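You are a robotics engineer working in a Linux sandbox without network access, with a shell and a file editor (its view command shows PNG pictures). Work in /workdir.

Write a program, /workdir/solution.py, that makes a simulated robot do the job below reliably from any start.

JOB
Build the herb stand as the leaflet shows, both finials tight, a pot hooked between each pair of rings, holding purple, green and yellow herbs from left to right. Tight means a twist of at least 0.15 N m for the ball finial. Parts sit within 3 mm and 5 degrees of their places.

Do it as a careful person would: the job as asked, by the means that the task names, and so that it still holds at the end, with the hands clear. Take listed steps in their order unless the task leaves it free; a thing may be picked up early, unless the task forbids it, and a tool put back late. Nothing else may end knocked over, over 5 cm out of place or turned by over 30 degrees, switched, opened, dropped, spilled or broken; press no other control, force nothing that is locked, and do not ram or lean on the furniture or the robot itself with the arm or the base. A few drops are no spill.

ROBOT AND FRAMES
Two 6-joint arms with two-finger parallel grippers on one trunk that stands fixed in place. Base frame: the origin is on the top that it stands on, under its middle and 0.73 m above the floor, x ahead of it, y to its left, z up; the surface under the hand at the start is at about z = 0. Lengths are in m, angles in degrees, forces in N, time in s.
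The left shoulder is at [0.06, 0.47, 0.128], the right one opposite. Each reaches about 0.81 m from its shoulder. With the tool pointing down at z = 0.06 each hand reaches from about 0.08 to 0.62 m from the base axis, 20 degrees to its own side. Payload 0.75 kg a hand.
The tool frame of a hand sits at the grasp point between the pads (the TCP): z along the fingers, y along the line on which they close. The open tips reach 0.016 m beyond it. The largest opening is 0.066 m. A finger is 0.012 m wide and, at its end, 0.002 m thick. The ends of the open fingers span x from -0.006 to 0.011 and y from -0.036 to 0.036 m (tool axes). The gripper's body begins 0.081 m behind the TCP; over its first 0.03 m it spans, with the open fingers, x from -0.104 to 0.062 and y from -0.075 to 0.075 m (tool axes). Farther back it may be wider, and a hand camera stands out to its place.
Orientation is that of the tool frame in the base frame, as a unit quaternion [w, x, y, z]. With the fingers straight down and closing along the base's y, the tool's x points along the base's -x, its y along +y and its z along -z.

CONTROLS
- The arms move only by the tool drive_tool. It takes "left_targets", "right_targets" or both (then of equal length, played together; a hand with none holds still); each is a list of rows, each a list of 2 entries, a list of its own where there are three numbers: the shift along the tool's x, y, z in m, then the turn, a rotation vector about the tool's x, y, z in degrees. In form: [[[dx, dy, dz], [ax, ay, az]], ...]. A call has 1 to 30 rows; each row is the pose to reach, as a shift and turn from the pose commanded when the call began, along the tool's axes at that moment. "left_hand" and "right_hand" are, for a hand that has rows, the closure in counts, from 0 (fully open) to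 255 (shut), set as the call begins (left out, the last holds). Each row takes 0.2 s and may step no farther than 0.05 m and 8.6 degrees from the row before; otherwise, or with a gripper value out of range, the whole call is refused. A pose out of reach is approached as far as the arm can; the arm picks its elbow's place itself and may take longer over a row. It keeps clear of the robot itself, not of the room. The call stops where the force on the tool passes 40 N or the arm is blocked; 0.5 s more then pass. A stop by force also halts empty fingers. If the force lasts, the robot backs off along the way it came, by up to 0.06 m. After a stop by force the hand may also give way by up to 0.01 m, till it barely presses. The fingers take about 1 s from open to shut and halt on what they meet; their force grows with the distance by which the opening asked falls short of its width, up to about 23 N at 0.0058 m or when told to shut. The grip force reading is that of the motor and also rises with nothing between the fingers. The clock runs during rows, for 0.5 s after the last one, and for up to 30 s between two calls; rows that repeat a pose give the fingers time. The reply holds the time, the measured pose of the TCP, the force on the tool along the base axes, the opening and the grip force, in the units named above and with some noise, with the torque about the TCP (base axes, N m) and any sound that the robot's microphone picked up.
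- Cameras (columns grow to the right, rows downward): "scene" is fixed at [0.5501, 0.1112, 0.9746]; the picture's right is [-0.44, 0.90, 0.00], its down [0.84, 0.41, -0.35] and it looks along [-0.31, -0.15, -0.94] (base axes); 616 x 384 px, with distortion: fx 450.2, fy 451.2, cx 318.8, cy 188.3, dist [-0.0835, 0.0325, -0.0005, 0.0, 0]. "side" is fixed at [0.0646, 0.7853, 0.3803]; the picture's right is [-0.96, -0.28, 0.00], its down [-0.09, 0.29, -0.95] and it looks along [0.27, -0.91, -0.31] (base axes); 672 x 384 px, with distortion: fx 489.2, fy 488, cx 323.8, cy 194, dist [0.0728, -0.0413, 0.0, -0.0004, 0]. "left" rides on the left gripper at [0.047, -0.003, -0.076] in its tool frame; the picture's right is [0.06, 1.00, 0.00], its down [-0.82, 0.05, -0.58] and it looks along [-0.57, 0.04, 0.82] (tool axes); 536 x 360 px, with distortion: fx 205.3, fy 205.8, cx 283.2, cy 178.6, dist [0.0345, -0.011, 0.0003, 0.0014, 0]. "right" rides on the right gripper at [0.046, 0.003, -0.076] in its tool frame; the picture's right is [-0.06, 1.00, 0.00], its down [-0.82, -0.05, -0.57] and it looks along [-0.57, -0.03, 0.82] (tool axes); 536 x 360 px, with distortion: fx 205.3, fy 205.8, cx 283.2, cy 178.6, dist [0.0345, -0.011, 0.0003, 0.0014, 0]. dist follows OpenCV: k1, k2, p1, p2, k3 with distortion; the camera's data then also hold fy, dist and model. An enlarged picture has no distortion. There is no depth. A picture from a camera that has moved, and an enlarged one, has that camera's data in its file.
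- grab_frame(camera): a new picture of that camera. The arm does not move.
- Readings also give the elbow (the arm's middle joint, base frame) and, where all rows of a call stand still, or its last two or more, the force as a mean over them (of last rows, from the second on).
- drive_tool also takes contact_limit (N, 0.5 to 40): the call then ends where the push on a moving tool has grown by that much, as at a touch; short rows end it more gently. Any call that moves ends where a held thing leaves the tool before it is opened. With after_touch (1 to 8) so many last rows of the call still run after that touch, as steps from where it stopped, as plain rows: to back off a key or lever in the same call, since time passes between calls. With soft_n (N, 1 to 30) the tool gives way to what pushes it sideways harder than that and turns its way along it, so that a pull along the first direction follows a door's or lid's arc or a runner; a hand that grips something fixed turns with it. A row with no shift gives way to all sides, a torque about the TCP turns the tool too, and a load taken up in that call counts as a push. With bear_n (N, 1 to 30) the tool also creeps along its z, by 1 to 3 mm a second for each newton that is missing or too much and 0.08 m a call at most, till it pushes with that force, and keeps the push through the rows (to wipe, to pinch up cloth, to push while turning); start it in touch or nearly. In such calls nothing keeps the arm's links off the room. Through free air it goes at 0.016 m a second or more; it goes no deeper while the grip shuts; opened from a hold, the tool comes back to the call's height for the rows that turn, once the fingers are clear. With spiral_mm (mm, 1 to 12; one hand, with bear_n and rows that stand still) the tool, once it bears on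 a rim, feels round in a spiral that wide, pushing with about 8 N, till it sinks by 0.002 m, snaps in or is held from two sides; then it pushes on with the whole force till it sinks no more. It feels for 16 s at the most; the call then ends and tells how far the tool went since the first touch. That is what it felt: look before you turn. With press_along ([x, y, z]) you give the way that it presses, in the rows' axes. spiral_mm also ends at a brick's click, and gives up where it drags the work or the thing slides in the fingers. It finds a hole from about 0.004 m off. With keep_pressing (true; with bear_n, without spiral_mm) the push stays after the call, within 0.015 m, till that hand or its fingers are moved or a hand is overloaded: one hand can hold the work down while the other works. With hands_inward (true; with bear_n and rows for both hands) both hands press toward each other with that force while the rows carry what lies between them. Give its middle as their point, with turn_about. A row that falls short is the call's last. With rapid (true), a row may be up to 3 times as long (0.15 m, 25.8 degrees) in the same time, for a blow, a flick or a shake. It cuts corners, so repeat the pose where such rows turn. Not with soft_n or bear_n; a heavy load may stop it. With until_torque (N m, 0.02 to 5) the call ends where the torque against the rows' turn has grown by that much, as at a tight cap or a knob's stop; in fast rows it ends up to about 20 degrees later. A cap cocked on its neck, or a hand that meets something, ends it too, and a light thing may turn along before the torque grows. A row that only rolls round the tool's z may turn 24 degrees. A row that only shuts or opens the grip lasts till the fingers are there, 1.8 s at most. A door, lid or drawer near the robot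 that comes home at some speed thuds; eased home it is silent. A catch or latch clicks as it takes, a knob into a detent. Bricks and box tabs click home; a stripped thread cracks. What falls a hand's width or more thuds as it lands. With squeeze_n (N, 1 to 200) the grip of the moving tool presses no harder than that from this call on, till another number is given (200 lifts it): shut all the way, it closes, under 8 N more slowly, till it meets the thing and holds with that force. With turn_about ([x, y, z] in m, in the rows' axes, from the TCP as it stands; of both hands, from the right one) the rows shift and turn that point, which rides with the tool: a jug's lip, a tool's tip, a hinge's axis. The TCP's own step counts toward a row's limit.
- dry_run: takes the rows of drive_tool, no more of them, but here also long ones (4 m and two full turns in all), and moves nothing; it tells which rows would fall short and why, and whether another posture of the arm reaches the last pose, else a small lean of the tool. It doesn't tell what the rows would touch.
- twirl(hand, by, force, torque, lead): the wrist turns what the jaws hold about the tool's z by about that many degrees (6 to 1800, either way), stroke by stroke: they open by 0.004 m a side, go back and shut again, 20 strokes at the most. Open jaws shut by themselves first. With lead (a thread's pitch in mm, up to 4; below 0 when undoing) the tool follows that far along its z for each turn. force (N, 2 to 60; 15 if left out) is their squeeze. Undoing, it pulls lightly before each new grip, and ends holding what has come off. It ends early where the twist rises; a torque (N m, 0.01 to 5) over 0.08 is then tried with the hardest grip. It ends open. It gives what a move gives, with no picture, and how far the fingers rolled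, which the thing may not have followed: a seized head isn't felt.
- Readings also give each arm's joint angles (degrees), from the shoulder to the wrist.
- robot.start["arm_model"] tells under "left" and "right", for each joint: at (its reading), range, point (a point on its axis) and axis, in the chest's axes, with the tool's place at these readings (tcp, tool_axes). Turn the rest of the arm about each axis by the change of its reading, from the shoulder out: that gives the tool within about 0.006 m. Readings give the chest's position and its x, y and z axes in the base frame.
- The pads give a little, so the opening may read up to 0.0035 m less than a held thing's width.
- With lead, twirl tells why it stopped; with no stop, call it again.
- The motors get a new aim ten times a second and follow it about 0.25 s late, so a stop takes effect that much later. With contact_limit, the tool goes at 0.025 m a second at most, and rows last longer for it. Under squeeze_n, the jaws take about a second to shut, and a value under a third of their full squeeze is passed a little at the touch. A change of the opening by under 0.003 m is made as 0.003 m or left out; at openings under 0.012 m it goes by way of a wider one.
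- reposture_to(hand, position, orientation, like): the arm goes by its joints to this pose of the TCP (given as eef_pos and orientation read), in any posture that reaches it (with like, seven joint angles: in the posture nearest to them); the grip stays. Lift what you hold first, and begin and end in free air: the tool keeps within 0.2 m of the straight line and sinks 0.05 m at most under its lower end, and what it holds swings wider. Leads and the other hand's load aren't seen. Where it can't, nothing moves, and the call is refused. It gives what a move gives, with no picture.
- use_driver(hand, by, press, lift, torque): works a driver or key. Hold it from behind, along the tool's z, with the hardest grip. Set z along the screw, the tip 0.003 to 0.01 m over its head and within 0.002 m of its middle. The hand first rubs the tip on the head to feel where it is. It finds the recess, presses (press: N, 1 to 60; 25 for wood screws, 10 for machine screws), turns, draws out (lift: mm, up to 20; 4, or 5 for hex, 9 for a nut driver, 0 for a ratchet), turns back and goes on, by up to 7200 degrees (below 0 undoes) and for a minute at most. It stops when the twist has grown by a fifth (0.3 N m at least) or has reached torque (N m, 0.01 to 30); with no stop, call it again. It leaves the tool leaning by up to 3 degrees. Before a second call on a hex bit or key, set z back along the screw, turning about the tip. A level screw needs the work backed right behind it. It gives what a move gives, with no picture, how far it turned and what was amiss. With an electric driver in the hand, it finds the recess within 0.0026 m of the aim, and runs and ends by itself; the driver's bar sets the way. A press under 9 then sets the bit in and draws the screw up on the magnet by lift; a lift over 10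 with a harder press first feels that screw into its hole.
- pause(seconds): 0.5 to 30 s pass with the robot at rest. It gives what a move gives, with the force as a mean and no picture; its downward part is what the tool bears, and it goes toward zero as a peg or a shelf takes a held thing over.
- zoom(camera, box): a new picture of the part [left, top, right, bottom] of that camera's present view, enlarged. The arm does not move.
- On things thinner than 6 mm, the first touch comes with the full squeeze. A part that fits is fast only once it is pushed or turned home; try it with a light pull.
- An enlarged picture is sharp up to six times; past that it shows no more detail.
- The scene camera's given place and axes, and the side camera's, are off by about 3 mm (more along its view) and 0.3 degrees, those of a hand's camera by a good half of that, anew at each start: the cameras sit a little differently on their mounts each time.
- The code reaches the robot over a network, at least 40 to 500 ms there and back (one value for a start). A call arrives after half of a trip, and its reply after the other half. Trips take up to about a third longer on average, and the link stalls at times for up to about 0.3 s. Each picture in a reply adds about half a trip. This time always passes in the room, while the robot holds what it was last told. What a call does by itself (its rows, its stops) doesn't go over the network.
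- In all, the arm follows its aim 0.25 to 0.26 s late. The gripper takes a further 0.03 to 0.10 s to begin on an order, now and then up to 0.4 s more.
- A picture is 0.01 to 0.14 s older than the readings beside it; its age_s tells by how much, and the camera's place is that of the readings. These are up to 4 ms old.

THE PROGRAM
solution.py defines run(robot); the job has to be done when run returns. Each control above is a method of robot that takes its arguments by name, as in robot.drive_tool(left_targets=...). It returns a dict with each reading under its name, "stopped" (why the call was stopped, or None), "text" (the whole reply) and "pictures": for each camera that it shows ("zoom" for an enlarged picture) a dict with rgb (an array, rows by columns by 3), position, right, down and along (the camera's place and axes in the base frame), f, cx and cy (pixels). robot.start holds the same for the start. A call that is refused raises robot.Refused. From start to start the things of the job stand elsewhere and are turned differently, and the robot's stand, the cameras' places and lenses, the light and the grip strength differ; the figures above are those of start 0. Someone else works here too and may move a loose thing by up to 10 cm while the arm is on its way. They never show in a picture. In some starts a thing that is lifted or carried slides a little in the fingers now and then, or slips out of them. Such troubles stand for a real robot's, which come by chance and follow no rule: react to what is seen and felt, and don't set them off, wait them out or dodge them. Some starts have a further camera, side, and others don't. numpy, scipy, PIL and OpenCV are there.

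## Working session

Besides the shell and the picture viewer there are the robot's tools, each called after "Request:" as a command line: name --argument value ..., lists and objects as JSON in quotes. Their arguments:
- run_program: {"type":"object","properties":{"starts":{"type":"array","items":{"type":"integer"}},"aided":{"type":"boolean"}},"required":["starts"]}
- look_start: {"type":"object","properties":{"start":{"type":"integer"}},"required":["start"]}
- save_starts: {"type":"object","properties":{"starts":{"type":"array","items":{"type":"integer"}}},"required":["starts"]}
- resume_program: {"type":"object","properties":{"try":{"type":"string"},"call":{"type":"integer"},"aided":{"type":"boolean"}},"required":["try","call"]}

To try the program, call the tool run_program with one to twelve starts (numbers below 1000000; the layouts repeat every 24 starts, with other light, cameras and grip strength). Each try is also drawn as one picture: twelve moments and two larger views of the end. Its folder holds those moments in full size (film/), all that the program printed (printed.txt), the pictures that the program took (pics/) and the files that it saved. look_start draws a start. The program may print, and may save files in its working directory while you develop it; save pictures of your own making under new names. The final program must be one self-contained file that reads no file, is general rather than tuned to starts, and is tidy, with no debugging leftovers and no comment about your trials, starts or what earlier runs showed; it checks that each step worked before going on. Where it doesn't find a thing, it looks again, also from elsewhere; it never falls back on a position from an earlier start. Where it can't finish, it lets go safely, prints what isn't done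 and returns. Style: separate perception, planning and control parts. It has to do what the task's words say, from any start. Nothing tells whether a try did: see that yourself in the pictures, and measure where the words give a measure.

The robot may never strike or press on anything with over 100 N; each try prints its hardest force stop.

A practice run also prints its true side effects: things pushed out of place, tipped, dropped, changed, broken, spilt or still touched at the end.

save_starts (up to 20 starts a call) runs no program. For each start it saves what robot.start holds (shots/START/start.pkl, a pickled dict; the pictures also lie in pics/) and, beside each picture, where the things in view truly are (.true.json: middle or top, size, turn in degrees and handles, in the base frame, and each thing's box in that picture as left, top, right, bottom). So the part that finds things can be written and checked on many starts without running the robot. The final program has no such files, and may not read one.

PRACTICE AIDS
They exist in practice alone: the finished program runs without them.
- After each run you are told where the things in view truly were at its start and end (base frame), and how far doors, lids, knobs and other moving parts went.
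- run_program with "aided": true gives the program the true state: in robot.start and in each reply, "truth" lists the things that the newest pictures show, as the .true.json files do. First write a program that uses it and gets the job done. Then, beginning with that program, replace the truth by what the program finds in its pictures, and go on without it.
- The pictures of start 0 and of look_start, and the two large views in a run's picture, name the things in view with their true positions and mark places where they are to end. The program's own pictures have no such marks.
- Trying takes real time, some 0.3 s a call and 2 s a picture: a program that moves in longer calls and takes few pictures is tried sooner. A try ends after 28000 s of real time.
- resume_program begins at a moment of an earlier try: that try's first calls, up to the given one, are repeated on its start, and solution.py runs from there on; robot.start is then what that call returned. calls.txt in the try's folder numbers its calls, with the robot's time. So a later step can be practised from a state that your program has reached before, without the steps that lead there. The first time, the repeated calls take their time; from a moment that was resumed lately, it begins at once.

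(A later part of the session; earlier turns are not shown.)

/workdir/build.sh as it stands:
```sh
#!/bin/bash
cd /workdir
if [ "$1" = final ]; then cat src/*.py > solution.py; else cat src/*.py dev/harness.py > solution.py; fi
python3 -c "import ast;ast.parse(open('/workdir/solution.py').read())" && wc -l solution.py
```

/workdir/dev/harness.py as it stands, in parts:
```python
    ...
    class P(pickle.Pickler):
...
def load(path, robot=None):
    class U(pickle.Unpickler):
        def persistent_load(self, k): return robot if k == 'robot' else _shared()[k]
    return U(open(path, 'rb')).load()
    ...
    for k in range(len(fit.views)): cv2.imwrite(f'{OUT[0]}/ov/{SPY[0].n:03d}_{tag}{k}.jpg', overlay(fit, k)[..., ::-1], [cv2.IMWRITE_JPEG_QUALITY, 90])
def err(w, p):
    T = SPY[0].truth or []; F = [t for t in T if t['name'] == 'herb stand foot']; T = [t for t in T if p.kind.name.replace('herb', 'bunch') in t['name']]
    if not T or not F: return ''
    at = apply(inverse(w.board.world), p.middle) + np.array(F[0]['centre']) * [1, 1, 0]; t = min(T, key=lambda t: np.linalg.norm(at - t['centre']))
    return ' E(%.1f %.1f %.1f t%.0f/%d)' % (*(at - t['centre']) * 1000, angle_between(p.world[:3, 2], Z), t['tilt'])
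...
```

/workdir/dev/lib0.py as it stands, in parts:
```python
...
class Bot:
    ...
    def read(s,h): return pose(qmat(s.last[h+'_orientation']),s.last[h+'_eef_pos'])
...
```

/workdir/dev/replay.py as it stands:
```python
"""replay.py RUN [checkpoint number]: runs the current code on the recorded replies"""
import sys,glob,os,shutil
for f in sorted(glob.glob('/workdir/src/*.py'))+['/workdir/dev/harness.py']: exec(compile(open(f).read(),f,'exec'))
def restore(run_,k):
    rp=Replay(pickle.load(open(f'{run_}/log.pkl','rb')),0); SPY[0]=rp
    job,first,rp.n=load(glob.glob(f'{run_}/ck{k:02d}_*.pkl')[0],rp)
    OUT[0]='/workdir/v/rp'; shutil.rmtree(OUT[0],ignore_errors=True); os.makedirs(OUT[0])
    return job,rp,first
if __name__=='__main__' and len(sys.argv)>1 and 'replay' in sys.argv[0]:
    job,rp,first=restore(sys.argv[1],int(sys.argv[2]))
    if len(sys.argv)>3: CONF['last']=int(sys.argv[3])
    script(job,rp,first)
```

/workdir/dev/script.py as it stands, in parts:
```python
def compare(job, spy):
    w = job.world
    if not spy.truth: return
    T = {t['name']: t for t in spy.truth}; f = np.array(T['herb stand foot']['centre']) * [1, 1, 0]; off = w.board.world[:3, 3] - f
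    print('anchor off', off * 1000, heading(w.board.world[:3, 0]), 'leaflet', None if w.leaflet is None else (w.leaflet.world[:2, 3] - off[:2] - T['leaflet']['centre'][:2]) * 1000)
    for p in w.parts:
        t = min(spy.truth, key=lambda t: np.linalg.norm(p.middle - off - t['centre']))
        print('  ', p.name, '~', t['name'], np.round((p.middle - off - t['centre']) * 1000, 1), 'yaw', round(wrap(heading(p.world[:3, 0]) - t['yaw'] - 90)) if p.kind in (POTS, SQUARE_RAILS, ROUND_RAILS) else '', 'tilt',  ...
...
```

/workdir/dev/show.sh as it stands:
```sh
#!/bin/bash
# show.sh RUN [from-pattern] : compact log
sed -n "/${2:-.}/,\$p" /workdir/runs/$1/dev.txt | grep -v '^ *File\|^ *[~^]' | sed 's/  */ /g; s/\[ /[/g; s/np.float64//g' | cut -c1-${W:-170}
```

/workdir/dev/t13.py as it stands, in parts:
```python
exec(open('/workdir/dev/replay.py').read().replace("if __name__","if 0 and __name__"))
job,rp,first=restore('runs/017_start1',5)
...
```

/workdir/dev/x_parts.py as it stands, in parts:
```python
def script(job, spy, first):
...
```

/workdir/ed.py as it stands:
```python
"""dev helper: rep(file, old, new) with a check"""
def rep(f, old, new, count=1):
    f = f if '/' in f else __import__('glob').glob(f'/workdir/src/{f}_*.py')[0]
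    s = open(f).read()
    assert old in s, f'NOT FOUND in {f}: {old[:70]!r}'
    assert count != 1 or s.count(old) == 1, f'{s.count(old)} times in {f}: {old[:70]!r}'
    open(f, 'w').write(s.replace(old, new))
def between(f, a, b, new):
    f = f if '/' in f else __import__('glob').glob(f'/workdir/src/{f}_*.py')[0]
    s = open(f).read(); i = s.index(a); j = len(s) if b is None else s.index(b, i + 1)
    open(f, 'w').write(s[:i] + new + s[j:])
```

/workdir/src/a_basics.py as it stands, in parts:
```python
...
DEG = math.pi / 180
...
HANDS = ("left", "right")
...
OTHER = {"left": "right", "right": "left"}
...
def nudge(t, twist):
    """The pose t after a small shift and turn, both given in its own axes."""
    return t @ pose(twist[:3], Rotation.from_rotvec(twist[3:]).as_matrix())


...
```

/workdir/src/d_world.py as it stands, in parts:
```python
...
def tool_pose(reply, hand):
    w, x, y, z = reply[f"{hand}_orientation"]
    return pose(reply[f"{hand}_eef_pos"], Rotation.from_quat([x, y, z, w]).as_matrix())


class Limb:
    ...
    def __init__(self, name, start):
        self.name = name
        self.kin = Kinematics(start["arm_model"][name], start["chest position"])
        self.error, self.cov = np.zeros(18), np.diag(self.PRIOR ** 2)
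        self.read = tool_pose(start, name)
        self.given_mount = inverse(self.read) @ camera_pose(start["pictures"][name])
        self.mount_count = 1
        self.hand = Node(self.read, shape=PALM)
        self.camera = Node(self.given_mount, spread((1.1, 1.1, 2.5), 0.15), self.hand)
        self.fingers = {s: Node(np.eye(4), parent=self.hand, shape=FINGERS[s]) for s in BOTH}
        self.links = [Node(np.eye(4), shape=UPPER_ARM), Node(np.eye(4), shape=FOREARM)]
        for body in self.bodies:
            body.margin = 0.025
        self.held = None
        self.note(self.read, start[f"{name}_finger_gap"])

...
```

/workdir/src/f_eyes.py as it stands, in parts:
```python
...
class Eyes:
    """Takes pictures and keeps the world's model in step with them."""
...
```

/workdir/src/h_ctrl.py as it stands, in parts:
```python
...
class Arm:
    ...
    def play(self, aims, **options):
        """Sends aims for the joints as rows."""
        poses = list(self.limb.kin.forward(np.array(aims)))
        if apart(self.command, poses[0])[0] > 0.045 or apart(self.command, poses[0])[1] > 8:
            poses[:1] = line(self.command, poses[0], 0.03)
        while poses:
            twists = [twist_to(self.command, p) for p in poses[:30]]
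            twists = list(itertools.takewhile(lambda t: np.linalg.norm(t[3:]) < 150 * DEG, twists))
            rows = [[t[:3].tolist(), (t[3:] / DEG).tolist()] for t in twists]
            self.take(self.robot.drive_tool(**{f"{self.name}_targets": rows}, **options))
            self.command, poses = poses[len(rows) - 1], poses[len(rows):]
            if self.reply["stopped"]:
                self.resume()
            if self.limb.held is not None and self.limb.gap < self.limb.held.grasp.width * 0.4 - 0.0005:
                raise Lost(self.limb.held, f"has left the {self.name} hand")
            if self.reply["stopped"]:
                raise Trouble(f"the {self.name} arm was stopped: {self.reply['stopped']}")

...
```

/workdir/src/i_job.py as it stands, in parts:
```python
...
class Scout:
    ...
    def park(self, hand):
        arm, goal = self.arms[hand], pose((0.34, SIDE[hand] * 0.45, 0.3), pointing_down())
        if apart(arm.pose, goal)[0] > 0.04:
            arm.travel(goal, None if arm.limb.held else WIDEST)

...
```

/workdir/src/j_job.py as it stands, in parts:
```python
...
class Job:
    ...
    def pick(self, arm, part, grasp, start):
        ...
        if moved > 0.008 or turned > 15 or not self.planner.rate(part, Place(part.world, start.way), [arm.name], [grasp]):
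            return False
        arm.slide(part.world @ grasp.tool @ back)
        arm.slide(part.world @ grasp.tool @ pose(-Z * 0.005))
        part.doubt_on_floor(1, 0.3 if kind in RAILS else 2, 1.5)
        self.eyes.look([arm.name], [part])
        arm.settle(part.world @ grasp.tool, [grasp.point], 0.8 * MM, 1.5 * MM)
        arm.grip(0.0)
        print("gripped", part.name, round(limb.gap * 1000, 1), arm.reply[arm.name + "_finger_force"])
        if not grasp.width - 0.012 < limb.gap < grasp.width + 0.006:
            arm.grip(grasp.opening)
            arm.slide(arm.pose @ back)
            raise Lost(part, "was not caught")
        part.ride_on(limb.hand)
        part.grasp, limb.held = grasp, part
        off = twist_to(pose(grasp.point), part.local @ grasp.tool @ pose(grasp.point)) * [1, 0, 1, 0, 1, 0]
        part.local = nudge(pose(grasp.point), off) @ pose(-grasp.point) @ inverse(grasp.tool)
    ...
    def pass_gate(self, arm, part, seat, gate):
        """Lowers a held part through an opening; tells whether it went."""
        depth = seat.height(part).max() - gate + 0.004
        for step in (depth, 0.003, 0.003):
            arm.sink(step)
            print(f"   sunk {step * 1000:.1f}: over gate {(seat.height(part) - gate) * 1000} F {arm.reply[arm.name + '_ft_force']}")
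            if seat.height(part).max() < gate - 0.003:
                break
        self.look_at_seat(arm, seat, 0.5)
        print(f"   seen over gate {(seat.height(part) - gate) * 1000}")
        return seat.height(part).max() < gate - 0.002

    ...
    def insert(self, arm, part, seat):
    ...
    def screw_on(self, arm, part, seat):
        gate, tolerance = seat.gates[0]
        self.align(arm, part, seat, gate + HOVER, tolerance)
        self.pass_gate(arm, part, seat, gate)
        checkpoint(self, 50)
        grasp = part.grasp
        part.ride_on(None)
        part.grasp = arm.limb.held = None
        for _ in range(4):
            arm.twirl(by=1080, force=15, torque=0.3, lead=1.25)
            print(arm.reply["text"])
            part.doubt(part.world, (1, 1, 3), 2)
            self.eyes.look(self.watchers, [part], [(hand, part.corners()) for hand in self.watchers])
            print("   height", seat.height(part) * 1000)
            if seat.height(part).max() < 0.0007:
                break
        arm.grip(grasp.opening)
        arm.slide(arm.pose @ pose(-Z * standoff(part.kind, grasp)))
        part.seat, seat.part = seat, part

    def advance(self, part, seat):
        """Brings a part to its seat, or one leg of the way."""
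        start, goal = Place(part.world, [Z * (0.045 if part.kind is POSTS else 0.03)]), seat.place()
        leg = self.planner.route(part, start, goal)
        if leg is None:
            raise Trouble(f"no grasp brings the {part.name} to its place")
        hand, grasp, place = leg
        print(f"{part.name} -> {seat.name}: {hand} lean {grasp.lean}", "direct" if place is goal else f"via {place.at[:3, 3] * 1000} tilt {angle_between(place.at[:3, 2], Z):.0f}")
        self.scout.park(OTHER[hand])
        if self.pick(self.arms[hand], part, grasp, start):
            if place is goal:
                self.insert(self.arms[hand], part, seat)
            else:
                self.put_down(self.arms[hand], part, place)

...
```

Request:
run_program --starts '[1,5]' --aided true

```text
start 1: the program ran to its end; ended at 56 s after 28 calls; force stops 0; side effects: none; picture: runs/019_start1/film.png
truly, at the start (base frame, m): name plate middle [0.375, -0.033, 0.026], turned -90.0 degrees; square post middle [0.34, -0.258, 0.086], turned -90.0 degrees; square rail middle [0.154, -0.06, 0.026], turned 88.0 degrees; hanging pot middle [0.316, 0.281, 0.049], turned 31.0 degrees; round rail middle [0.106, -0.033, 0.024], turned -90.0 degrees; purple lavender bunch middle [0.194, -0.376, 0.06], turned -176.0 degrees; yellow camomile bunch middle [0.334, -0.382, 0.06], turned 61.0 degrees; hanging pot middle [0.211, 0.287, 0.049], turned -90.0 degrees; green basil bunch middle [0.097, -0.297, 0.06], turned -82.0 degrees; square post middle [0.34, 0.192, 0.086], turned -90.0 degrees; hanging pot middle [0.166, 0.192, 0.049], turned -90.0 degrees; ball finial middle [0.26, 0.192, 0.027], turned -90.0 degrees; ball finial middle [0.26, -0.258, 0.027],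 turned -90.0 degrees; herb stand foot middle [0.26, -0.033, 0.032], turned -90.0 degrees; white work board middle [0.24, -0.033, 0.017], turned -90.0 degrees; leaflet middle [0.521, 0.057, 0.133], turned -89.0 degrees
truly, at the end (base frame, m): name plate middle [0.375, -0.033, 0.026], turned -90.0 degrees; square post middle [0.34, -0.258, 0.086], turned -90.0 degrees; square rail middle [0.154, -0.06, 0.026], turned 88.0 degrees; hanging pot middle [0.316, 0.281, 0.049], turned 31.0 degrees; round rail middle [0.106, -0.033, 0.024], turned -90.0 degrees; purple lavender bunch middle [0.194, -0.376, 0.06], turned -176.0 degrees; yellow camomile bunch middle [0.334, -0.382, 0.06], turned 61.0 degrees; hanging pot middle [0.211, 0.287, 0.049], turned -90.0 degrees; green basil bunch middle [0.097, -0.297, 0.06], turned -82.0 degrees; square post middle [0.34, 0.192, 0.086], turned -90.0 degrees; hanging pot middle [0.166, 0.192, 0.049], turned -90.0 degrees; ball finial middle [0.26, 0.192, 0.027], turned -90.0 degrees; ball finial middle [0.26, -0.258, 0.027], turned -90.0 degrees

start 5: the program ran to its end; ended at 54 s after 29 calls; force stops 0; side effects: none; picture: runs/019_start5/film.png
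truly, at the start (base frame, m): name plate middle [0.425, 0.017, 0.026], turned -90.0 degrees; square post middle [0.39, -0.208, 0.086], turned -90.0 degrees; square rail middle [0.214, 0.017, 0.026], turned -90.0 degrees; hanging pot middle [0.376, 0.337, 0.049], turned -90.0 degrees; round rail middle [0.156, 0.017, 0.024], turned -90.0 degrees; purple lavender bunch middle [0.305, -0.322, 0.06], turned -173.0 degrees; yellow camomile bunch middle [0.421, -0.314, 0.06], turned -49.0 degrees; hanging pot middle [0.261, 0.337, 0.049], turned -90.0 degrees; green basil bunch middle [0.168, -0.338, 0.06], turned -108.0 degrees; square post middle [0.39, 0.242, 0.086], turned -90.0 degrees; hanging pot middle [0.216, 0.242, 0.049], turned -90.0 degrees; ball finial middle [0.31, 0.242, 0.027], turned -90.0 degrees; ball finial middle [0.31, -0.208, 0.027], turned -90.0 degrees; herb stand foot middle [0.31, 0.017, 0.032], turned -90.0 degrees; white work board middle [0.29, 0.017, 0.017], turned -90.0 degrees; leaflet middle [0.571, 0.031, 0.133], turned -88.0 degrees
truly, at the end (base frame, m): name plate middle [0.425, 0.017, 0.026], turned -90.0 degrees; square post middle [0.39, -0.208, 0.086], turned -90.0 degrees; square rail middle [0.214, 0.017, 0.026], turned -90.0 degrees; hanging pot middle [0.376, 0.337, 0.049], turned -90.0 degrees; round rail middle [0.156, 0.017, 0.024], turned -90.0 degrees; purple lavender bunch middle [0.305, -0.322, 0.06], turned -173.0 degrees; yellow camomile bunch middle [0.421, -0.314, 0.06], turned -49.0 degrees; hanging pot middle [0.261, 0.337, 0.049], turned -90.0 degrees; green basil bunch middle [0.168, -0.338, 0.06], turned -108.0 degrees; square post middle [0.39, 0.242, 0.086], turned -90.0 degrees; hanging pot middle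 [0.216, 0.242, 0.049], turned -90.0 degrees; ball finial middle [0.31, 0.242, 0.027], turned -90.0 degrees; ball finial middle [0.31, -0.208, 0.027], turned -90.0 degrees
```

```bash
cd /workdir; dev/show.sh 019_start1 "step 1"; cat > dev/smoke.py <<'E'
"""blind dry run of the code paths from a checkpoint: ideal arm, stub eyes"""
exec(open('/workdir/dev/replay.py').read().replace("if __name__","if 0 and __name__"))
class Ideal(Spy):
    def __init__(s,job): s.job,s.n,s.t,s.truth,s.Refused=job,0,0,None,KeyError; s.gap={h:.066 for h in HANDS}; s.width=None
    def reply(s,poses={}):
        r={'stopped':None,'text':''}
        for h,a in s.job.arms.items():
            p=poses.get(h,a.limb.read); x,y,z,w=Rotation.from_matrix(p[:3,:3]).as_quat()
            r.update({h+'_eef_pos':p[:3,3],h+'_orientation':[w,x,y,z],h+'_finger_gap':s.gap[h],h+'_finger_force':0,h+'_ft_force':[0,0,0]})
        return r
    def drive_tool(s,**k):
        s.n+=1; P={}
        for h,a in s.job.arms.items():
            if h+'_targets' in k:
                d,r=k[h+'_targets'][-1]; P[h]=nudge(a.command,np.r_[d,np.array(r)*DEG]); s.t+=.2*len(k[h+'_targets'])+.5
                if h+'_hand' in k: s.gap[h]=s.width if k[h+'_hand']==255 else .066*(1-k[h+'_hand']/255)
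        return s.reply(P)
    def twirl(s,**k): return s.reply()
def smoke(run_,ck,edit=None):
    job,rp,first=restore(run_,ck); rb=Ideal(job); SPY[0]=rb; job.robot=rb
    for a in job.arms.values(): a.robot=rb; a.command=a.limb.read; a.sag*=0; a.drag*=0; a.FRICTION=np.full(6,1e-6)
    Eyes.look=lambda s,h,f=(),c=(),**k: list(f)
    p0=Job.pick
    def pick(s,arm,part,grasp,start): rb.width=grasp.width-.001; return p0(s,arm,part,grasp,start)
    Job.pick=pick
    if edit: edit(job)
    so=sys.stdout; sys.stdout=io.StringIO(); t=time.time()
    try: script(job,rb,first)
    except Exception: traceback.print_exc(file=sys.stdout)
    txt=sys.stdout.getvalue(); sys.stdout=so; Job.pick=p0
    print('\n'.join(l[:150] for l in txt.split('\n') if l and (not l.startswith(('   ','grip')) or 'watcher' in l or 'File' in l))); print('cpu',time.time()-t,'t',rb.t)
if 'smoke' in sys.argv[0]: smoke(sys.argv[1],int(sys.argv[2]))
E
```

```text
(no output)
```

```bash
cd /workdir; tail -8 runs/019_start1/dev.txt | cut -c1-200
```

```text
Traceback (most recent call last):
  File "solution.py", line 1989, in run
    script(job, spy, first)
    ~~~~~~^^^^^^^^^^^^^^^^^
  File "<string>", line 13, in script
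  File "<string>", line 4, in compare
KeyError: 'herb stand foot'
calls 28 t 56.2 real 61 {'drive_tool': 15, 'grab_frame': 7, 'zoom': 16}
```

```bash
cd /workdir; python3 - <<'E'
from ed import *
rep('dev/harness.py',"""    if not spy.truth: return
    T = {t['name']: t for t in spy.truth}; f =""","""    if isinstance(spy, Replay) or not spy.start.get('truth'): return
    spy.truth = spy.start['truth']; T = {t['name']: t for t in spy.truth}; f =""")
rep('dev/harness.py',"""    T = SPY[0].truth or []; F = [t for t in T if t['name'] == 'herb stand foot']; T =""","""    T = SPY[0].truth or []; F = FOOT_TRUE[0] = [t for t in T if t['name'] == 'herb stand foot'] or FOOT_TRUE[0]; T =""")
rep('dev/harness.py',"def err(w, p):","FOOT_TRUE = [[]]\ndef err(w, p):")
E
./build.sh; python3 dev/smoke.py runs/017_start1 1
```

```text
1997 solution.py
=== step 1 post at call 0 t 0
post -> post: left lean 0 direct
   watcher ['[-180.2 -104.   109.3] r[ 73.7 118.3  62.5]']
=== step 2 post at call 16 t 31.6
post -> post: right lean 0 direct
Traceback (most recent call last):
  File "/workdir/dev/smoke.py", line 28, in smoke
  File "<string>", line 20, in script
  File "/workdir/src/j_job.py", line 204, in fill
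  File "/workdir/src/j_job.py", line 194, in advance
  File "/workdir/src/i_job.py", line 20, in park
  File "/workdir/src/h_ctrl.py", line 119, in travel
NoWay: the left arm has no clear way
cpu 1.6931395530700684 t 31.6Traceback (most recent call last):
  File "<stdin>", line 2, in <module>
  File "/workdir/ed.py", line 5, in rep
    assert old in s, f'NOT FOUND in {f}: {old[:70]!r}'
           ^^^^^^^^
AssertionError: NOT FOUND in dev/harness.py: "    if not spy.truth: return\n    T = {t['name']: t for t in spy.truth}"
```

```bash
cd /workdir; grep -n "def compare" dev/*.py; python3 - <<'E'
from ed import *
import re
for f in ('dev/harness.py','dev/script.py'):
    s=open(f).read()
    if 'def compare' in s:
        s=s.replace("    if not spy.truth: return\n","    if isinstance(spy, Replay) or not spy.start.get('truth'): return\n    spy.truth = spy.start['truth']\n"); open(f,'w').write(s)
rep('dev/harness.py',"""    T = SPY[0].truth or []; F = [t for t in T if t['name'] == 'herb stand foot']; T =""","""    T = SPY[0].truth or []; F = FOOT_TRUE[0] = [t for t in T if t['name'] == 'herb stand foot'] or FOOT_TRUE[0]; T =""")
rep('dev/harness.py',"def err(w, p):","FOOT_TRUE = [[]]\ndef err(w, p):")
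rep('j',"""                self.insert(self.arms[hand], part, seat)
""","""                self.insert(self.arms[hand], part, seat)
                self.scout.park(OTHER[hand])
""")
E
./build.sh; python3 dev/smoke.py runs/017_start1 1
```

```text
dev/script.py:1:def compare(job, spy):
dev/script_main.py:1:def compare(job, spy):
1999 solution.py
=== step 1 post at call 0 t 0
post -> post: left lean 0 direct
   watcher ['[-180.2 -104.   109.3] r[ 73.7 118.3  62.5]']
=== step 2 post at call 18 t 38.800000000000004
post -> post: right lean 0 direct
   watcher ['[-214.1  123.6   53.4] r[109.   68.1  34.1]']
=== step 3 name plate at call 37 t 81.5
name plate -> name plate: right lean 0 direct
   watcher ['[168.2  97.1  85.3] r[101.3 -53.5 -39.4]']
=== step 4 square rail at call 55 t 114.9
square rail -> square rail: right lean 0 direct
   watcher ['[-122.5  177.7  113.8] r[100.8  83.1  42. ]']
=== step 5 round rail at call 74 t 149.20000000000002
round rail -> round rail: right lean -10 direct
   watcher ['[-122.5  177.7  113.8] r[111.6  91.5  34. ]']
=== step 6 finial at call 90 t 177.8
finial -> finial: left lean 0 direct
   watcher ['[-137.4 -137.4   84.8] r[ 54.4 118.8  82.9]']
=== step 7 finial at call 106 t 213.8
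finial -> finial: right lean 0 direct
   watcher ['[-97.1 168.2  84.8] r[106.8  33.   20. ]']
=== step 8 pot at call 121 t 245.5
pot -> pot: left lean 0 direct
   watcher ['[ -26.9 -200.9  211.3] r[ 26.3 160.8  60.3]']
=== step 9 pot at call 138 t 280.00000000000006
pot -> pot: left lean 0 direct
   watcher ['[  27.  -163.4  171.2] r[  5.4 159.   82.9]']
=== step 10 pot at call 155 t 318.1
pot -> pot: left lean 30 direct
Traceback (most recent call last):
  File "/workdir/dev/smoke.py", line 28, in smoke
  File "<string>", line 21, in script
  File "/workdir/src/j_job.py", line 205, in fill
  File "/workdir/src/j_job.py", line 197, in advance
  File "/workdir/src/j_job.py", line 142, in insert
  File "/workdir/src/h_ctrl.py", line 119, in travel
NoWay: the left arm has no clear way
cpu 20.559911489486694 t 335.00000000000006
```

Request:
run_program --starts '[1,5]' --aided true

```text
start 1: the program ran to its end; ended at 811 s after 442 calls; force stops 0; side effects: none; picture: runs/020_start1/film.png
truly, at the start (base frame, m): name plate middle [0.375, -0.033, 0.026], turned -90.0 degrees; square post middle [0.34, -0.258, 0.086], turned -90.0 degrees; square rail middle [0.154, -0.06, 0.026], turned 88.0 degrees; hanging pot middle [0.316, 0.281, 0.049], turned 31.0 degrees; round rail middle [0.106, -0.033, 0.024], turned -90.0 degrees; purple lavender bunch middle [0.194, -0.376, 0.06], turned -176.0 degrees; yellow camomile bunch middle [0.334, -0.382, 0.06], turned 61.0 degrees; hanging pot middle [0.211, 0.287, 0.049], turned -90.0 degrees; green basil bunch middle [0.097, -0.297, 0.06], turned -82.0 degrees; square post middle [0.34, 0.192, 0.086], turned -90.0 degrees; hanging pot middle [0.166, 0.192, 0.049], turned -90.0 degrees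; ball finial middle [0.26, 0.192, 0.027], turned -90.0 degrees; ball finial middle [0.26, -0.258, 0.027], turned -90.0 degrees; herb stand foot middle [0.26, -0.033, 0.032], turned -90.0 degrees; white work board middle [0.24, -0.033, 0.017], turned -90.0 degrees; leaflet middle [0.521, 0.057, 0.133], turned -89.0 degrees
truly, at the end (base frame, m): name plate middle [0.213, -0.028, 0.046], turned -92.0 degrees; square post middle [0.272, -0.175, 0.106], turned -2.0 degrees; square rail middle [0.278, -0.031, 0.105], turned 88.0 degrees; hanging pot middle [0.316, 0.281, 0.049], turned 31.0 degrees; round rail middle [0.278, -0.031, 0.166], turned -92.0 degrees; purple lavender bunch middle [0.194, -0.376, 0.06], turned -176.0 degrees; yellow camomile bunch middle [0.334, -0.382, 0.06], turned 61.0 degrees; hanging pot middle [0.211, 0.287, 0.049], turned -90.0 degrees; green basil bunch middle [0.097, -0.297, 0.06], turned -82.0 degrees; square post middle [0.284, 0.114, 0.106], turned 178.0 degrees; hanging pot middle [0.166, 0.192, 0.049], turned -90.0 degrees; ball finial middle [0.284, 0.114, 0.197], turned -113.0 degrees; ball finial middle [0.26, -0.258, 0.027], turned -90.0 degrees; herb stand foot middle [0.253, -0.03, 0.032], turned -92.0 degrees; white work board middle [0.24, -0.033, 0.017], turned -90.0 degrees; leaflet middle [0.521, 0.057, 0.133], turned -89.0 degrees

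start 5: the program ran to its end; ended at 1420 s after 717 calls; force stops 0; side effects: none; picture: runs/020_start5/film.png
truly, at the start (base frame, m): name plate middle [0.425, 0.017, 0.026], turned -90.0 degrees; square post middle [0.39, -0.208, 0.086], turned -90.0 degrees; square rail middle [0.214, 0.017, 0.026], turned -90.0 degrees; hanging pot middle [0.376, 0.337, 0.049], turned -90.0 degrees; round rail middle [0.156, 0.017, 0.024], turned -90.0 degrees; purple lavender bunch middle [0.305, -0.322, 0.06], turned -173.0 degrees; yellow camomile bunch middle [0.421, -0.314, 0.06], turned -49.0 degrees; hanging pot middle [0.261, 0.337, 0.049], turned -90.0 degrees; green basil bunch middle [0.168, -0.338, 0.06], turned -108.0 degrees; square post middle [0.39, 0.242, 0.086], turned -90.0 degrees; hanging pot middle [0.216, 0.242, 0.049], turned -90.0 degrees; ball finial middle [0.31, 0.242, 0.027], turned -90.0 degrees; ball finial middle [0.31, -0.208, 0.027], turned -90.0 degrees; herb stand foot middle [0.31, 0.017, 0.032], turned -90.0 degrees; white work board middle [0.29, 0.017, 0.017], turned -90.0 degrees; leaflet middle [0.571, 0.031, 0.133], turned -88.0 degrees
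truly, at the end (base frame, m): name plate middle [0.27, 0.018, 0.046], turned -90.0 degrees; square post middle [0.334, -0.127, 0.106], turned -3.0 degrees; square rail middle [0.335, 0.018, 0.105], turned -90.0 degrees; hanging pot middle [0.307, -0.07, 0.133], turned -90.0 degrees; round rail middle [0.333, 0.018, 0.166], turned -90.0 degrees; purple lavender bunch middle [0.296, 0.105, 0.147], turned 179.0 degrees; yellow camomile bunch middle [0.295, -0.07, 0.147], turned -79.0 degrees; hanging pot middle [0.307, 0.016, 0.133], turned -90.0 degrees; green basil bunch middle [0.295, 0.015, 0.147], turned 10.0 degrees; square post middle [0.334, 0.163, 0.106], turned 178.0 degrees; hanging pot middle [0.307, 0.107, 0.133], turned -90.0 degrees; ball finial middle [0.333, 0.163, 0.192], turned -123.0 degrees; ball finial middle [0.334, -0.127, 0.192], turned -79.0 degrees; herb stand foot middle [0.31, 0.018, 0.032], turned -90.0 degrees; white work board middle [0.29, 0.017, 0.017], turned -90.0 degrees; leaflet middle [0.571, 0.031, 0.133], turned -88.0 degrees
```

```bash
cd /workdir; W=260 dev/show.sh 020_start5 "step 6" | grep -v "^left_\|^right_\|^chest\|^t:\|^left j\|^right j\|^$" | sed 's/ look / /; s/marks/m/' | sed '/=== step 8/,$d' | head -70
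```

```text
=== step 6 finial at call 347 t 433.1
finial -> finial: left lean 0 direct
 [350] l d2.4/0.53 m 0.84 | finial 0.90/125 d3.6/0.2 E(-0.5 -1.5 1.0 t0/0)
 [353] l d0.6/0.07 m 0.76 | finial 0.92/48 d0.7/0.3 E(-0.4 -1.3 0.3 t0/0)
gripped finial 25.9 26.0
 [357] l d0.4/0.14 m 0.88 | finial 0.97/36 d0.8/0.5 E(0.5 -1.2 -0.1 t1/1)
 watcher ['[-101.2 -164.2 83.3] r[39.2 129.7 89.5]']
 [363] l d1.3/0.22 r d1.4/0.13 m 0.92 | finial 0.95/164 d1.2/0.4 E(-0.1 1.3 0.3 t1/1) | post 0.72/57 d0.2/0.1
 align miss 2.37 10.9
 settled [0.64 0.81]
 [376] l d1.2/0.15 r d0.8/0.12 m 0.94 | finial 0.99/151 d2.8/0.3 E(-0.4 0.4 0.3 t1/1) | post 0.79/58 d0.1/0.1
 align miss 0.82 0.8
 settled [0.55 1.1 ]
 [386] l d0.4/0.11 r d0.5/0.14 m 0.92 | finial 1.00/152 d0.3/0.2 E(-0.7 0.3 0.5 t0/1) | post 0.76/54 d0.0/0.1
 align miss 0.31 1.0
 sunk 9.0: over gate [-1.91] F [5.5, -5.4, 5.8]
 sunk 3.0: over gate [-1.93] F [3.4, -4.5, 9.8]
 sunk 3.0: over gate [-1.97] F [3.5, -2.7, 10.8]
 [393] l d0.5/0.08 r d0.5/0.07 m 0.92 | finial 0.97/129 d0.1/0.7 E(-0.7 0.3 0.4 t0/0) | post 0.87/46 d0.4/0.2
 seen over gate [-2.06]
 [394] twirl: fingers rolled: 519.0 | strokes: 9
fingers rolled: 519.0
strokes: 9
 [396] r d0.6/0.17 m 0.94 | finial 0.95/43 d1.6/1.1 E(-0.6 0.2 1.0 t1/0)
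 height [6.54]
 [397] twirl: fingers rolled: 910.0 | strokes: 6
fingers rolled: 910.0
strokes: 6
 [399] r d0.7/0.17 m 0.92 | finial 0.85/39 d2.9/1.3 E(-0.9 -0.1 1.2 t2/0)
 height [3.71]
 [400] twirl: fingers rolled: 773.0 | strokes: 7
fingers rolled: 773.0
strokes: 7
 [402] r d0.7/0.16 m 0.94 | finial 1.00/32 d2.3/1.0 E(-1.1 -0.5 1.9 t3/0)
 height [1.47]
 [403] twirl: fingers rolled: 210.0 | strokes: 4 | stopped: the twist at the wrist rose to the torque asked for
fingers rolled: 210.0
strokes: 4
stopped: the twist at the wrist rose to the torque asked for
 [405] r d0.8/0.14 m 0.94 | finial 1.00/35 d0.5/1.6 E(-1.3 -1.1 1.7 t2/0)
 height [1.18]
=== step 7 finial at call 408 t 737.5
finial -> finial: right lean 0 direct
 [412] r d1.8/0.49 m 0.82 | finial 0.87/118 d1.1/0.3 E(-0.3 1.5 0.4 t0/0)
 [415] r d0.9/0.08 m 0.82 | finial 0.86/51 d0.7/0.2 E(0.0 1.2 -0.2 t0/0)
gripped finial 25.9 26.2
 [419] r d0.5/0.06 m 0.91 | finial 0.97/37 d1.3/1.3 E(1.3 0.9 -0.8 t1/0)
 watcher ['[-171.8 169.3 109. ] r[116. 52.2 26.6]']
 [425] r d2.8/0.18 l d1.7/0.21 m 0.95 | finial 0.96/167 d1.5/1.2 E(0.6 -0.7 -0.2 t2/1) | post 0.93/61 d0.8/0.3
 align miss 5.29 11.3
 settled [0.43 1.92]
 [434] r d0.3/0.10 l d0.5/0.07 m 0.96 | finial 0.94/138 d0.1/1.1 E(0.5 -1.0 0.4 t2/1) | post 0.91/58 d0.1/0.1
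 align miss 0.46 2.2
 sunk 5.8: over gate [-2.49] F [2.7, 2.5, 6.3]
 sunk 3.0: over gate [-2.61] F [2.0, 3.1, 10.7]
 sunk 3.0: over gate [-2.63] F [2.2, 2.5, 12.8]
 [441] r d0.3/0.17 l d0.4/0.03 m 0.96 | finial 0.93/128 d0.0/0.6 E(0.2 -1.0 0.0 t1/1) | post 0.94/54 d0.6/0.3
 seen over gate [-2.51]
 [442] twirl: fingers rolled: 400.0 | strokes: 7
fingers rolled: 400.0
strokes: 7
 [444] l d0.1/0.03 m 0.98 | finial 0.98/83 d1.3/1.3 E(0.2 0.6 -0.2 t3/0)
 height [6.28]
 [445] twirl: fingers rolled: 357.0 | strokes: 7
fingers rolled: 357.0
strokes: 7
 [447] l d0.1/0.02 m 0.99 | finial 1.00/30 d1.3/1.5 E(-0.5 0.8 1.2 t4/0)
 height [5.69]
 [448] twirl: fingers rolled: 720.0 | strokes: 5
fingers rolled: 720.0
```

```bash
cd /workdir; python3 - <<'E'
from ed import *
rep('j','''            print(arm.reply["text"])\n''','')
E
cat > dev/show.sh <<'E'
#!/bin/bash
# show.sh RUN [from-pattern] [to-pattern] : compact log
sed -n "/${2:-.}/,\$p" /workdir/runs/$1/dev.txt | sed "/${3:-@@@}/,\$d" | grep -av '^ *File\|^ *[~^]\|^left_\|^right_\|^chest\|^t:\|^left j\|^right j\|^$\|^fingers rolled\|^strokes\|^stopped' | sed 's/  */ /g; s/\[ /[/g; s/np.float64//g; s/ look / /; s/marks/m/; s/square /sq/g; s/round /r/g' | cut -c1-${W:-170}
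E
dev/show.sh 020_start5 "\[448\]" | grep -av "settled\|watcher" | cut -c1-150 | head -120
```

```text
 [448] twirl: fingers rolled: 720.0 | strokes: 5
 [450] l d0.2/0.02 m 0.98 | finial 0.97/66 d3.8/0.8 E(1.1 -0.1 -0.2 t4/0)
 height [2.24]
 [451] twirl: fingers rolled: 679.0 | strokes: 6 | stopped: the twist at the wrist rose to the torque asked for
 [453] l d0.2/0.03 m 0.98 | finial 0.98/96 d2.5/0.7 E(1.0 -0.7 0.4 t4/0)
 height [-0.16]
=== step 8 pot at call 456 t 1053.6
pot -> pot: left lean 0 direct
 [460] l d0.3/0.21 m 0.89 | pot 0.84/208 d1.4/0.7 E(-0.2 1.2 -0.6 t0/0)
 [463] l d0.5/0.08 m 0.93 | pot 0.93/81 d0.5/0.4 E(-0.5 1.2 -0.2 t0/0)
gripped pot 2.9 25.9
 [472] l d0.6/0.14 m 0.96 | pot 0.88/66 d1.8/2.1 E(0.3 1.6 0.1 t2/1)
 [478] l d0.8/0.17 r d1.5/0.11 m 0.97 | pot 0.77/274 d0.9/1.4 E(-0.7 1.6 -0.5 t1/1) | rrail 0.96/468 d0.7/0.5
 align miss 11.46 5.4
 [488] l d0.2/0.07 r d0.8/0.11 m 0.98 | pot 0.77/272 d0.1/0.1 E(0.3 1.4 0.4 t1/1) | rrail 0.98/469 d0.2/0.1
 align miss 0.38 1.5
 sunk 6.6: over gate [-2.42 -2.47] F [2.0, -4.3, 0.1]
 sunk 3.0: over gate [-3.65 -3.64] F [2.7, -4.7, 1.2]
 [494] l d0.3/0.11 r d0.7/0.11 m 0.98 | pot 0.77/281 d0.1/0.1 E(0.3 1.5 -0.1 t0/0) | rrail 0.96/456 d0.1/0.0
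 seen over gate [-3.98 -3.99]
 home: [3.2 3.33] F [3.4, -4.1, 1.0]
 home: [0.98 1.16] F [2.0, -3.4, 1.4]
 home: [-0.44 -0.21] F [3.0, -2.9, 1.6]
 [504] l d0.3/0.26 r d0.7/0.15 m 0.96 | pot 0.86/381 d1.6/1.1 E(-0.1 1.6 0.1 t1/1)
 seated off [0.9 0.32 -1.76 0.12 -1.12 0.13]
=== step 9 pot at call 505 t 1118.9
pot -> pot: left lean 0 direct
 [508] l d2.4/0.52 m 0.93 | pot 0.87/193 d2.9/1.9 E(0.5 0.6 1.0 t0/0)
 [511] l d0.2/0.21 m 0.97 | pot 0.80/81 d0.4/0.8 E(0.4 0.9 1.2 t0/0)
gripped pot 2.9 26.0
 [517] l d0.6/0.13 m 0.93 | pot 0.93/54 d0.6/1.7 E(0.6 0.6 1.9 t1/1)
 [523] l d0.6/0.18 r d0.5/0.10 m 0.92 | pot 0.75/268 d1.0/1.7 E(-0.5 1.0 0.3 t1/1) | rrail 0.88/333 d0.3/0.0
 align miss 5.90 1.2
 [531] l d0.7/0.13 r d0.5/0.13 m 0.95 | pot 0.77/254 d0.1/0.2 E(-0.5 0.8 -0.1 t0/0) | rrail 0.87/295 d0.1/0.0
 align miss 0.78 1.1
 sunk 9.1: over gate [-1.9 -1.78] F [1.5, -2.0, 2.1]
 sunk 3.0: over gate [-5.19 -5.07] F [2.6, -2.2, 2.8]
 [537] l d0.1/0.05 r d0.5/0.06 m 0.93 | pot 0.82/247 d0.1/0.1 E(-0.5 0.7 0.5 t0/0) | rrail 0.84/304 d0.1/0.0
 seen over gate [-5.31 -5.2 ]
 home: [1.87 2.02] F [0.3, -0.2, 2.4]
 home: [-0.83 -0.68] F [1.7, -1.0, 2.4]
 [546] l d0.6/0.25 r d0.5/0.15 m 0.88 | pot 0.88/405 d1.4/1.4 E(-0.5 1.0 0.5 t1/1)
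 seated off [1.07 -0.31 -1.52 -0.09 -1.22 -0.58]
=== step 10 pot at call 547 t 1176.8
pot -> pot: left lean -15 direct
 [550] l d1.0/0.14 m 0.97 | pot 0.73/279 d1.9/0.5 E(-0.2 1.0 -0.4 t0/0)
 [553] l d0.2/0.12 m 0.98 | pot 0.92/102 d0.2/0.5 E(-0.2 0.9 -0.2 t0/0)
gripped pot 3.1 25.8
 [561] l d0.2/0.06 m 1.00 | pot 0.88/73 d2.3/2.4 E(0.4 0.0 -0.6 t1/0)
 [568] l d0.5/0.14 r d1.4/0.36 m 0.97 | pot 0.85/349 d0.9/1.4 E(-0.6 1.1 -0.0 t0/0) | rrail 0.81/221 d0.1/0.1
 align miss 6.16 4.4
 [577] l d0.2/0.08 r d0.2/0.17 m 0.97 | pot 0.88/353 d0.0/0.2 E(-0.6 0.5 0.3 t0/0) | rrail 0.87/223 d0.1/0.0
 align miss 0.08 1.5
 sunk 6.5: over gate [-4.68 -4.71] F [3.1, -7.3, 2.3]
 [582] l d0.6/0.09 r d0.1/0.11 m 0.96 | pot 0.88/341 d0.1/0.2 E(-0.5 0.6 0.6 t0/0) | rrail 0.86/197 d0.1/0.1
 seen over gate [-5.29 -5.33]
 home: [-0.72 -0.76] F [3.3, -8.1, 3.3]
 [590] l d1.0/0.36 r d0.3/0.12 m 0.98 | pot 0.86/421 d1.6/2.0 E(-0.8 1.3 0.4 t2/2)
 seated off [1.92 -0.39 -1.88 -0.14 -2. 0.1 ]
=== step 11 purple herb at call 591 t 1236.7
purple herb -> purple herb: right lean -30 direct
 [595] r d3.1/0.51 m 0.93 | purple herb 0.83/188 d0.9/0.3 E(0.3 1.4 0.1 t0/0)
 [598] r d1.2/0.08 m 0.81 | purple herb 0.79/109 d0.6/0.1 E(0.3 1.2 0.7 t0/0)
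gripped purple herb 43.2 25.7
 [604] r d0.9/0.21 m 0.86 | purple herb 0.80/90 d2.3/0.5 E(0.1 0.0 3.1 t1/1)
 [610] missed pot: 0.34/154
 [610] r d0.6/0.24 l d1.1/0.19 m 0.91 | purple herb 0.60/205 d4.8/14.6 E(-0.3 2.4 -0.3 t12/13) | pot UNSEEN
 align miss 32.73 22.2
 sunk 8.5: over gate [-3.67] F [-0.3, 2.9, 2.7]
 [622] missed pot: 0.50/92
 [622] r d1.1/0.21 l d0.9/0.07 m 0.94 | purple herb 0.64/149 d1.5/1.9 E(0.5 0.5 0.5 t1/4) | pot UNSEEN
 seen over gate [-2.]
 [626] missed pot: 0.50/82
 [626] r d0.3/0.13 l d0.4/0.05 m 0.93 | purple herb 0.71/185 d2.5/1.4 E(0.2 1.8 3.0 t3/5) | pot UNSEEN
 align miss 5.83 3.5
 sunk 9.6: over gate [-2.96] F [2.3, 8.9, 2.1]
 sunk 3.0: over gate [-5.46] F [1.9, 8.8, 1.9]
 [633] missed pot: 0.46/94
 [633] r d0.5/0.04 l d0.3/0.11 m 0.93 | purple herb 0.66/130 d0.2/1.0 E(0.6 1.6 2.4 t2/2) | pot UNSEEN
 seen over gate [-6.07]
 home: [5.5] F [0.9, 1.6, 4.6]
 home: [4.97] F [0.0, 0.9, 5.0]
 [642] r d0.4/0.17 l d0.2/0.08 m 0.94 | purple herb 0.84/140 d5.2/2.0 E(0.1 -0.5 2.9 t3/2)
 seated off [-0.47 -0.46 4.66 0.46 -1.9 0.03]
=== step 12 green herb at call 643 t 1309.9
green herb -> green herb: right lean 30 direct
 [646] r d2.2/0.35 m 0.85 | green herb 0.47/155 d1.1/0.4 E(-0.0 0.8 -0.3 t1/0)
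 [649] missed green herb: 0.49/76
 [649] r d0.4/0.11 m 0.83 | green herb UNSEEN E(-0.0 0.8 -0.3 t1/0)
gripped green herb 42.5 25.7
 [653] missed green herb: 0.55/60
 [653] r d0.5/0.09 m 0.50 | green herb UNSEEN E(-0.2 0.8 -0.1 t1/0)
 [654] r d0.2/0.01 m 0.00 | green herb 0.69/59 d11.6/2.0 E(-0.9 1.0 11.5 t2/0)
 [661] r d1.1/0.12 l d1.5/0.44 m 0.88 | green herb 0.69/169 d6.0/3.3 E(1.1 2.5 4.9 t3/3) | pot 0.66/79 d0.3/0.3
 align miss 9.46 3.9
 sunk 8.2: over gate [-10.45] F [2.9, 8.9, 2.3]
 [669] missed pot: 0.58/92
 [669] r d0.8/0.17 l d0.2/0.07 m 0.85 | green herb 0.63/150 d0.2/1.0 E(1.5 2.9 4.9 t1/5) | pot UNSEEN
 seen over gate [-9.97]
 home: [6.65] F [1.7, 8.8, 6.2]
 [677] r d1.2/0.25 l d0.3/0.10 m 0.89 | green herb 0.73/145 d1.2/0.9 E(2.1 4.0 -1.1 t2/2)
 seated off [-0.28 -0.3 0.21 0.87 -0.27 0.2 ]
=== step 13 yellow herb at call 678 t 1362.3
yellow herb -> yellow herb: right lean 0 direct
 [682] r d1.9/0.41 m 0.83 | yellow herb 0.69/141 d0.4/0.1 E(0.0 1.1 -0.3 t0/0)
 [685] r d0.6/0.07 m 0.68 | yellow herb 0.63/78 d0.1/0.1 E(0.1 1.1 -0.2 t0/0)
gripped yellow herb 42.7 25.8
 [694] r d0.4/0.14 m 0.78 | yellow herb 0.65/60 d0.7/0.9 E(0.5 0.9 0.4 t0/1)
 [700] r d1.7/0.09 l d1.4/0.12 m 0.93 | yellow herb 0.78/255 d3.4/1.1 E(0.2 0.7 1.5 t2/2) | pot 0.86/243 d0.3/0.4
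 align miss 5.67 12.8
 sunk 10.0: over gate [-6.18] F [5.0, 9.0, 3.4]
 [707] r d0.5/0.08 l d0.5/0.13 m 0.90 | yellow herb 0.64/185 d1.8/0.6 E(1.1 -0.7 -0.1 t2/2) | pot 0.74/257 d0.1/0.1
 seen over gate [-7.76]
 home: [1.38] F [2.8, 5.9, 7.1]
 home: [1.27] F [1.6, 3.6, 6.8]
 [716] r d0.6/0.18 l d0.7/0.15 m 0.89 | yellow herb 0.79/141 d4.9/2.3 E(1.1 -2.8 2.4 t3/2)
 seated off [0.14 -0.78 4.01 2.3 -0.04 -0.03]
calls 717 t 1420.0 real 1497 {'drive_tool': 655, 'grab_frame': 139, 'zoom': 125, 'twirl': 473}
```

```bash
cd /workdir; dev/show.sh 020_start1 "step 6" | tail -32; python3 - <<'E'
import pickle
log=pickle.load(open('/workdir/runs/020_start1/log.pkl','rb')); last=None
for n,name,kw,r in log:
    for t in (r.get('truth') or []):
        if t['name']=='herb stand foot' and (t['centre'],t['yaw'])!=last: last=(t['centre'],t['yaw']); print(n,name,last)
E
```

```text
 align miss 0.63 0.2
 settled [0.46 1.59]
 [417] l d0.2/0.05 r d0.2/0.05 m 0.98 | finial 0.95/142 d0.1/0.1 E(-1.5 0.0 1.0 t1/1) | post 0.85/71 d0.1/0.0
 align miss 0.64 1.5
 settled [0.33 0.95]
 sunk 7.0: over gate [-1.63] F [0.5, -3.0, 7.7]
 sunk 3.0: over gate [-1.88] F [2.2, -3.8, 11.7]
 sunk 3.0: over gate [-1.86] F [1.4, -3.8, 14.7]
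 [429] l d0.2/0.15 r d0.5/0.15 m 0.97 | finial 0.91/127 d0.2/1.3 E(-1.1 0.6 0.5 t0/0) | post 0.87/71 d0.7/0.3
 seen over gate [-1.99]
 [430] twirl: fingers rolled: 265.0 | strokes: 4
 [432] missed finial: 1.00/3
 [432] r d0.4/0.05 m 0.96 | finial UNSEEN E(-0.1 -0.4 1.5 t0/0)
 height [8.01]
 [433] twirl: fingers rolled: 161.0 | strokes: 3
 [435] r d0.3/0.12 m 0.97 | finial 0.86/42 d1.7/1.5 E(-1.4 0.2 0.7 t2/0)
 height [7.25]
 [436] twirl: fingers rolled: 208.0 | strokes: 4 | stopped: the twist at the wrist rose to the torque asked for
 [438] r d0.2/0.09 m 0.96 | finial 0.94/72 d2.0/0.6 E(-0.6 1.1 0.1 t2/0)
 height [5.61]
 [439] twirl: fingers rolled: 66.0 | strokes: 5
 [441] r d0.2/0.08 m 0.66 | finial UNSEEN E(-6.6 2.1 1.1 t2/0)
 height [5.61]
Traceback (most recent call last):
<run_path>.NoWay: the left arm can't reach that far
calls 442 t 810.9 real 819 {'drive_tool': 367, 'grab_frame': 79, 'zoom': 84, 'twirl': 223}
1 drive_tool ([0.26, -0.033, 0.032], -90.0)
439 twirl ([0.253, -0.03, 0.032], -92.0)
```

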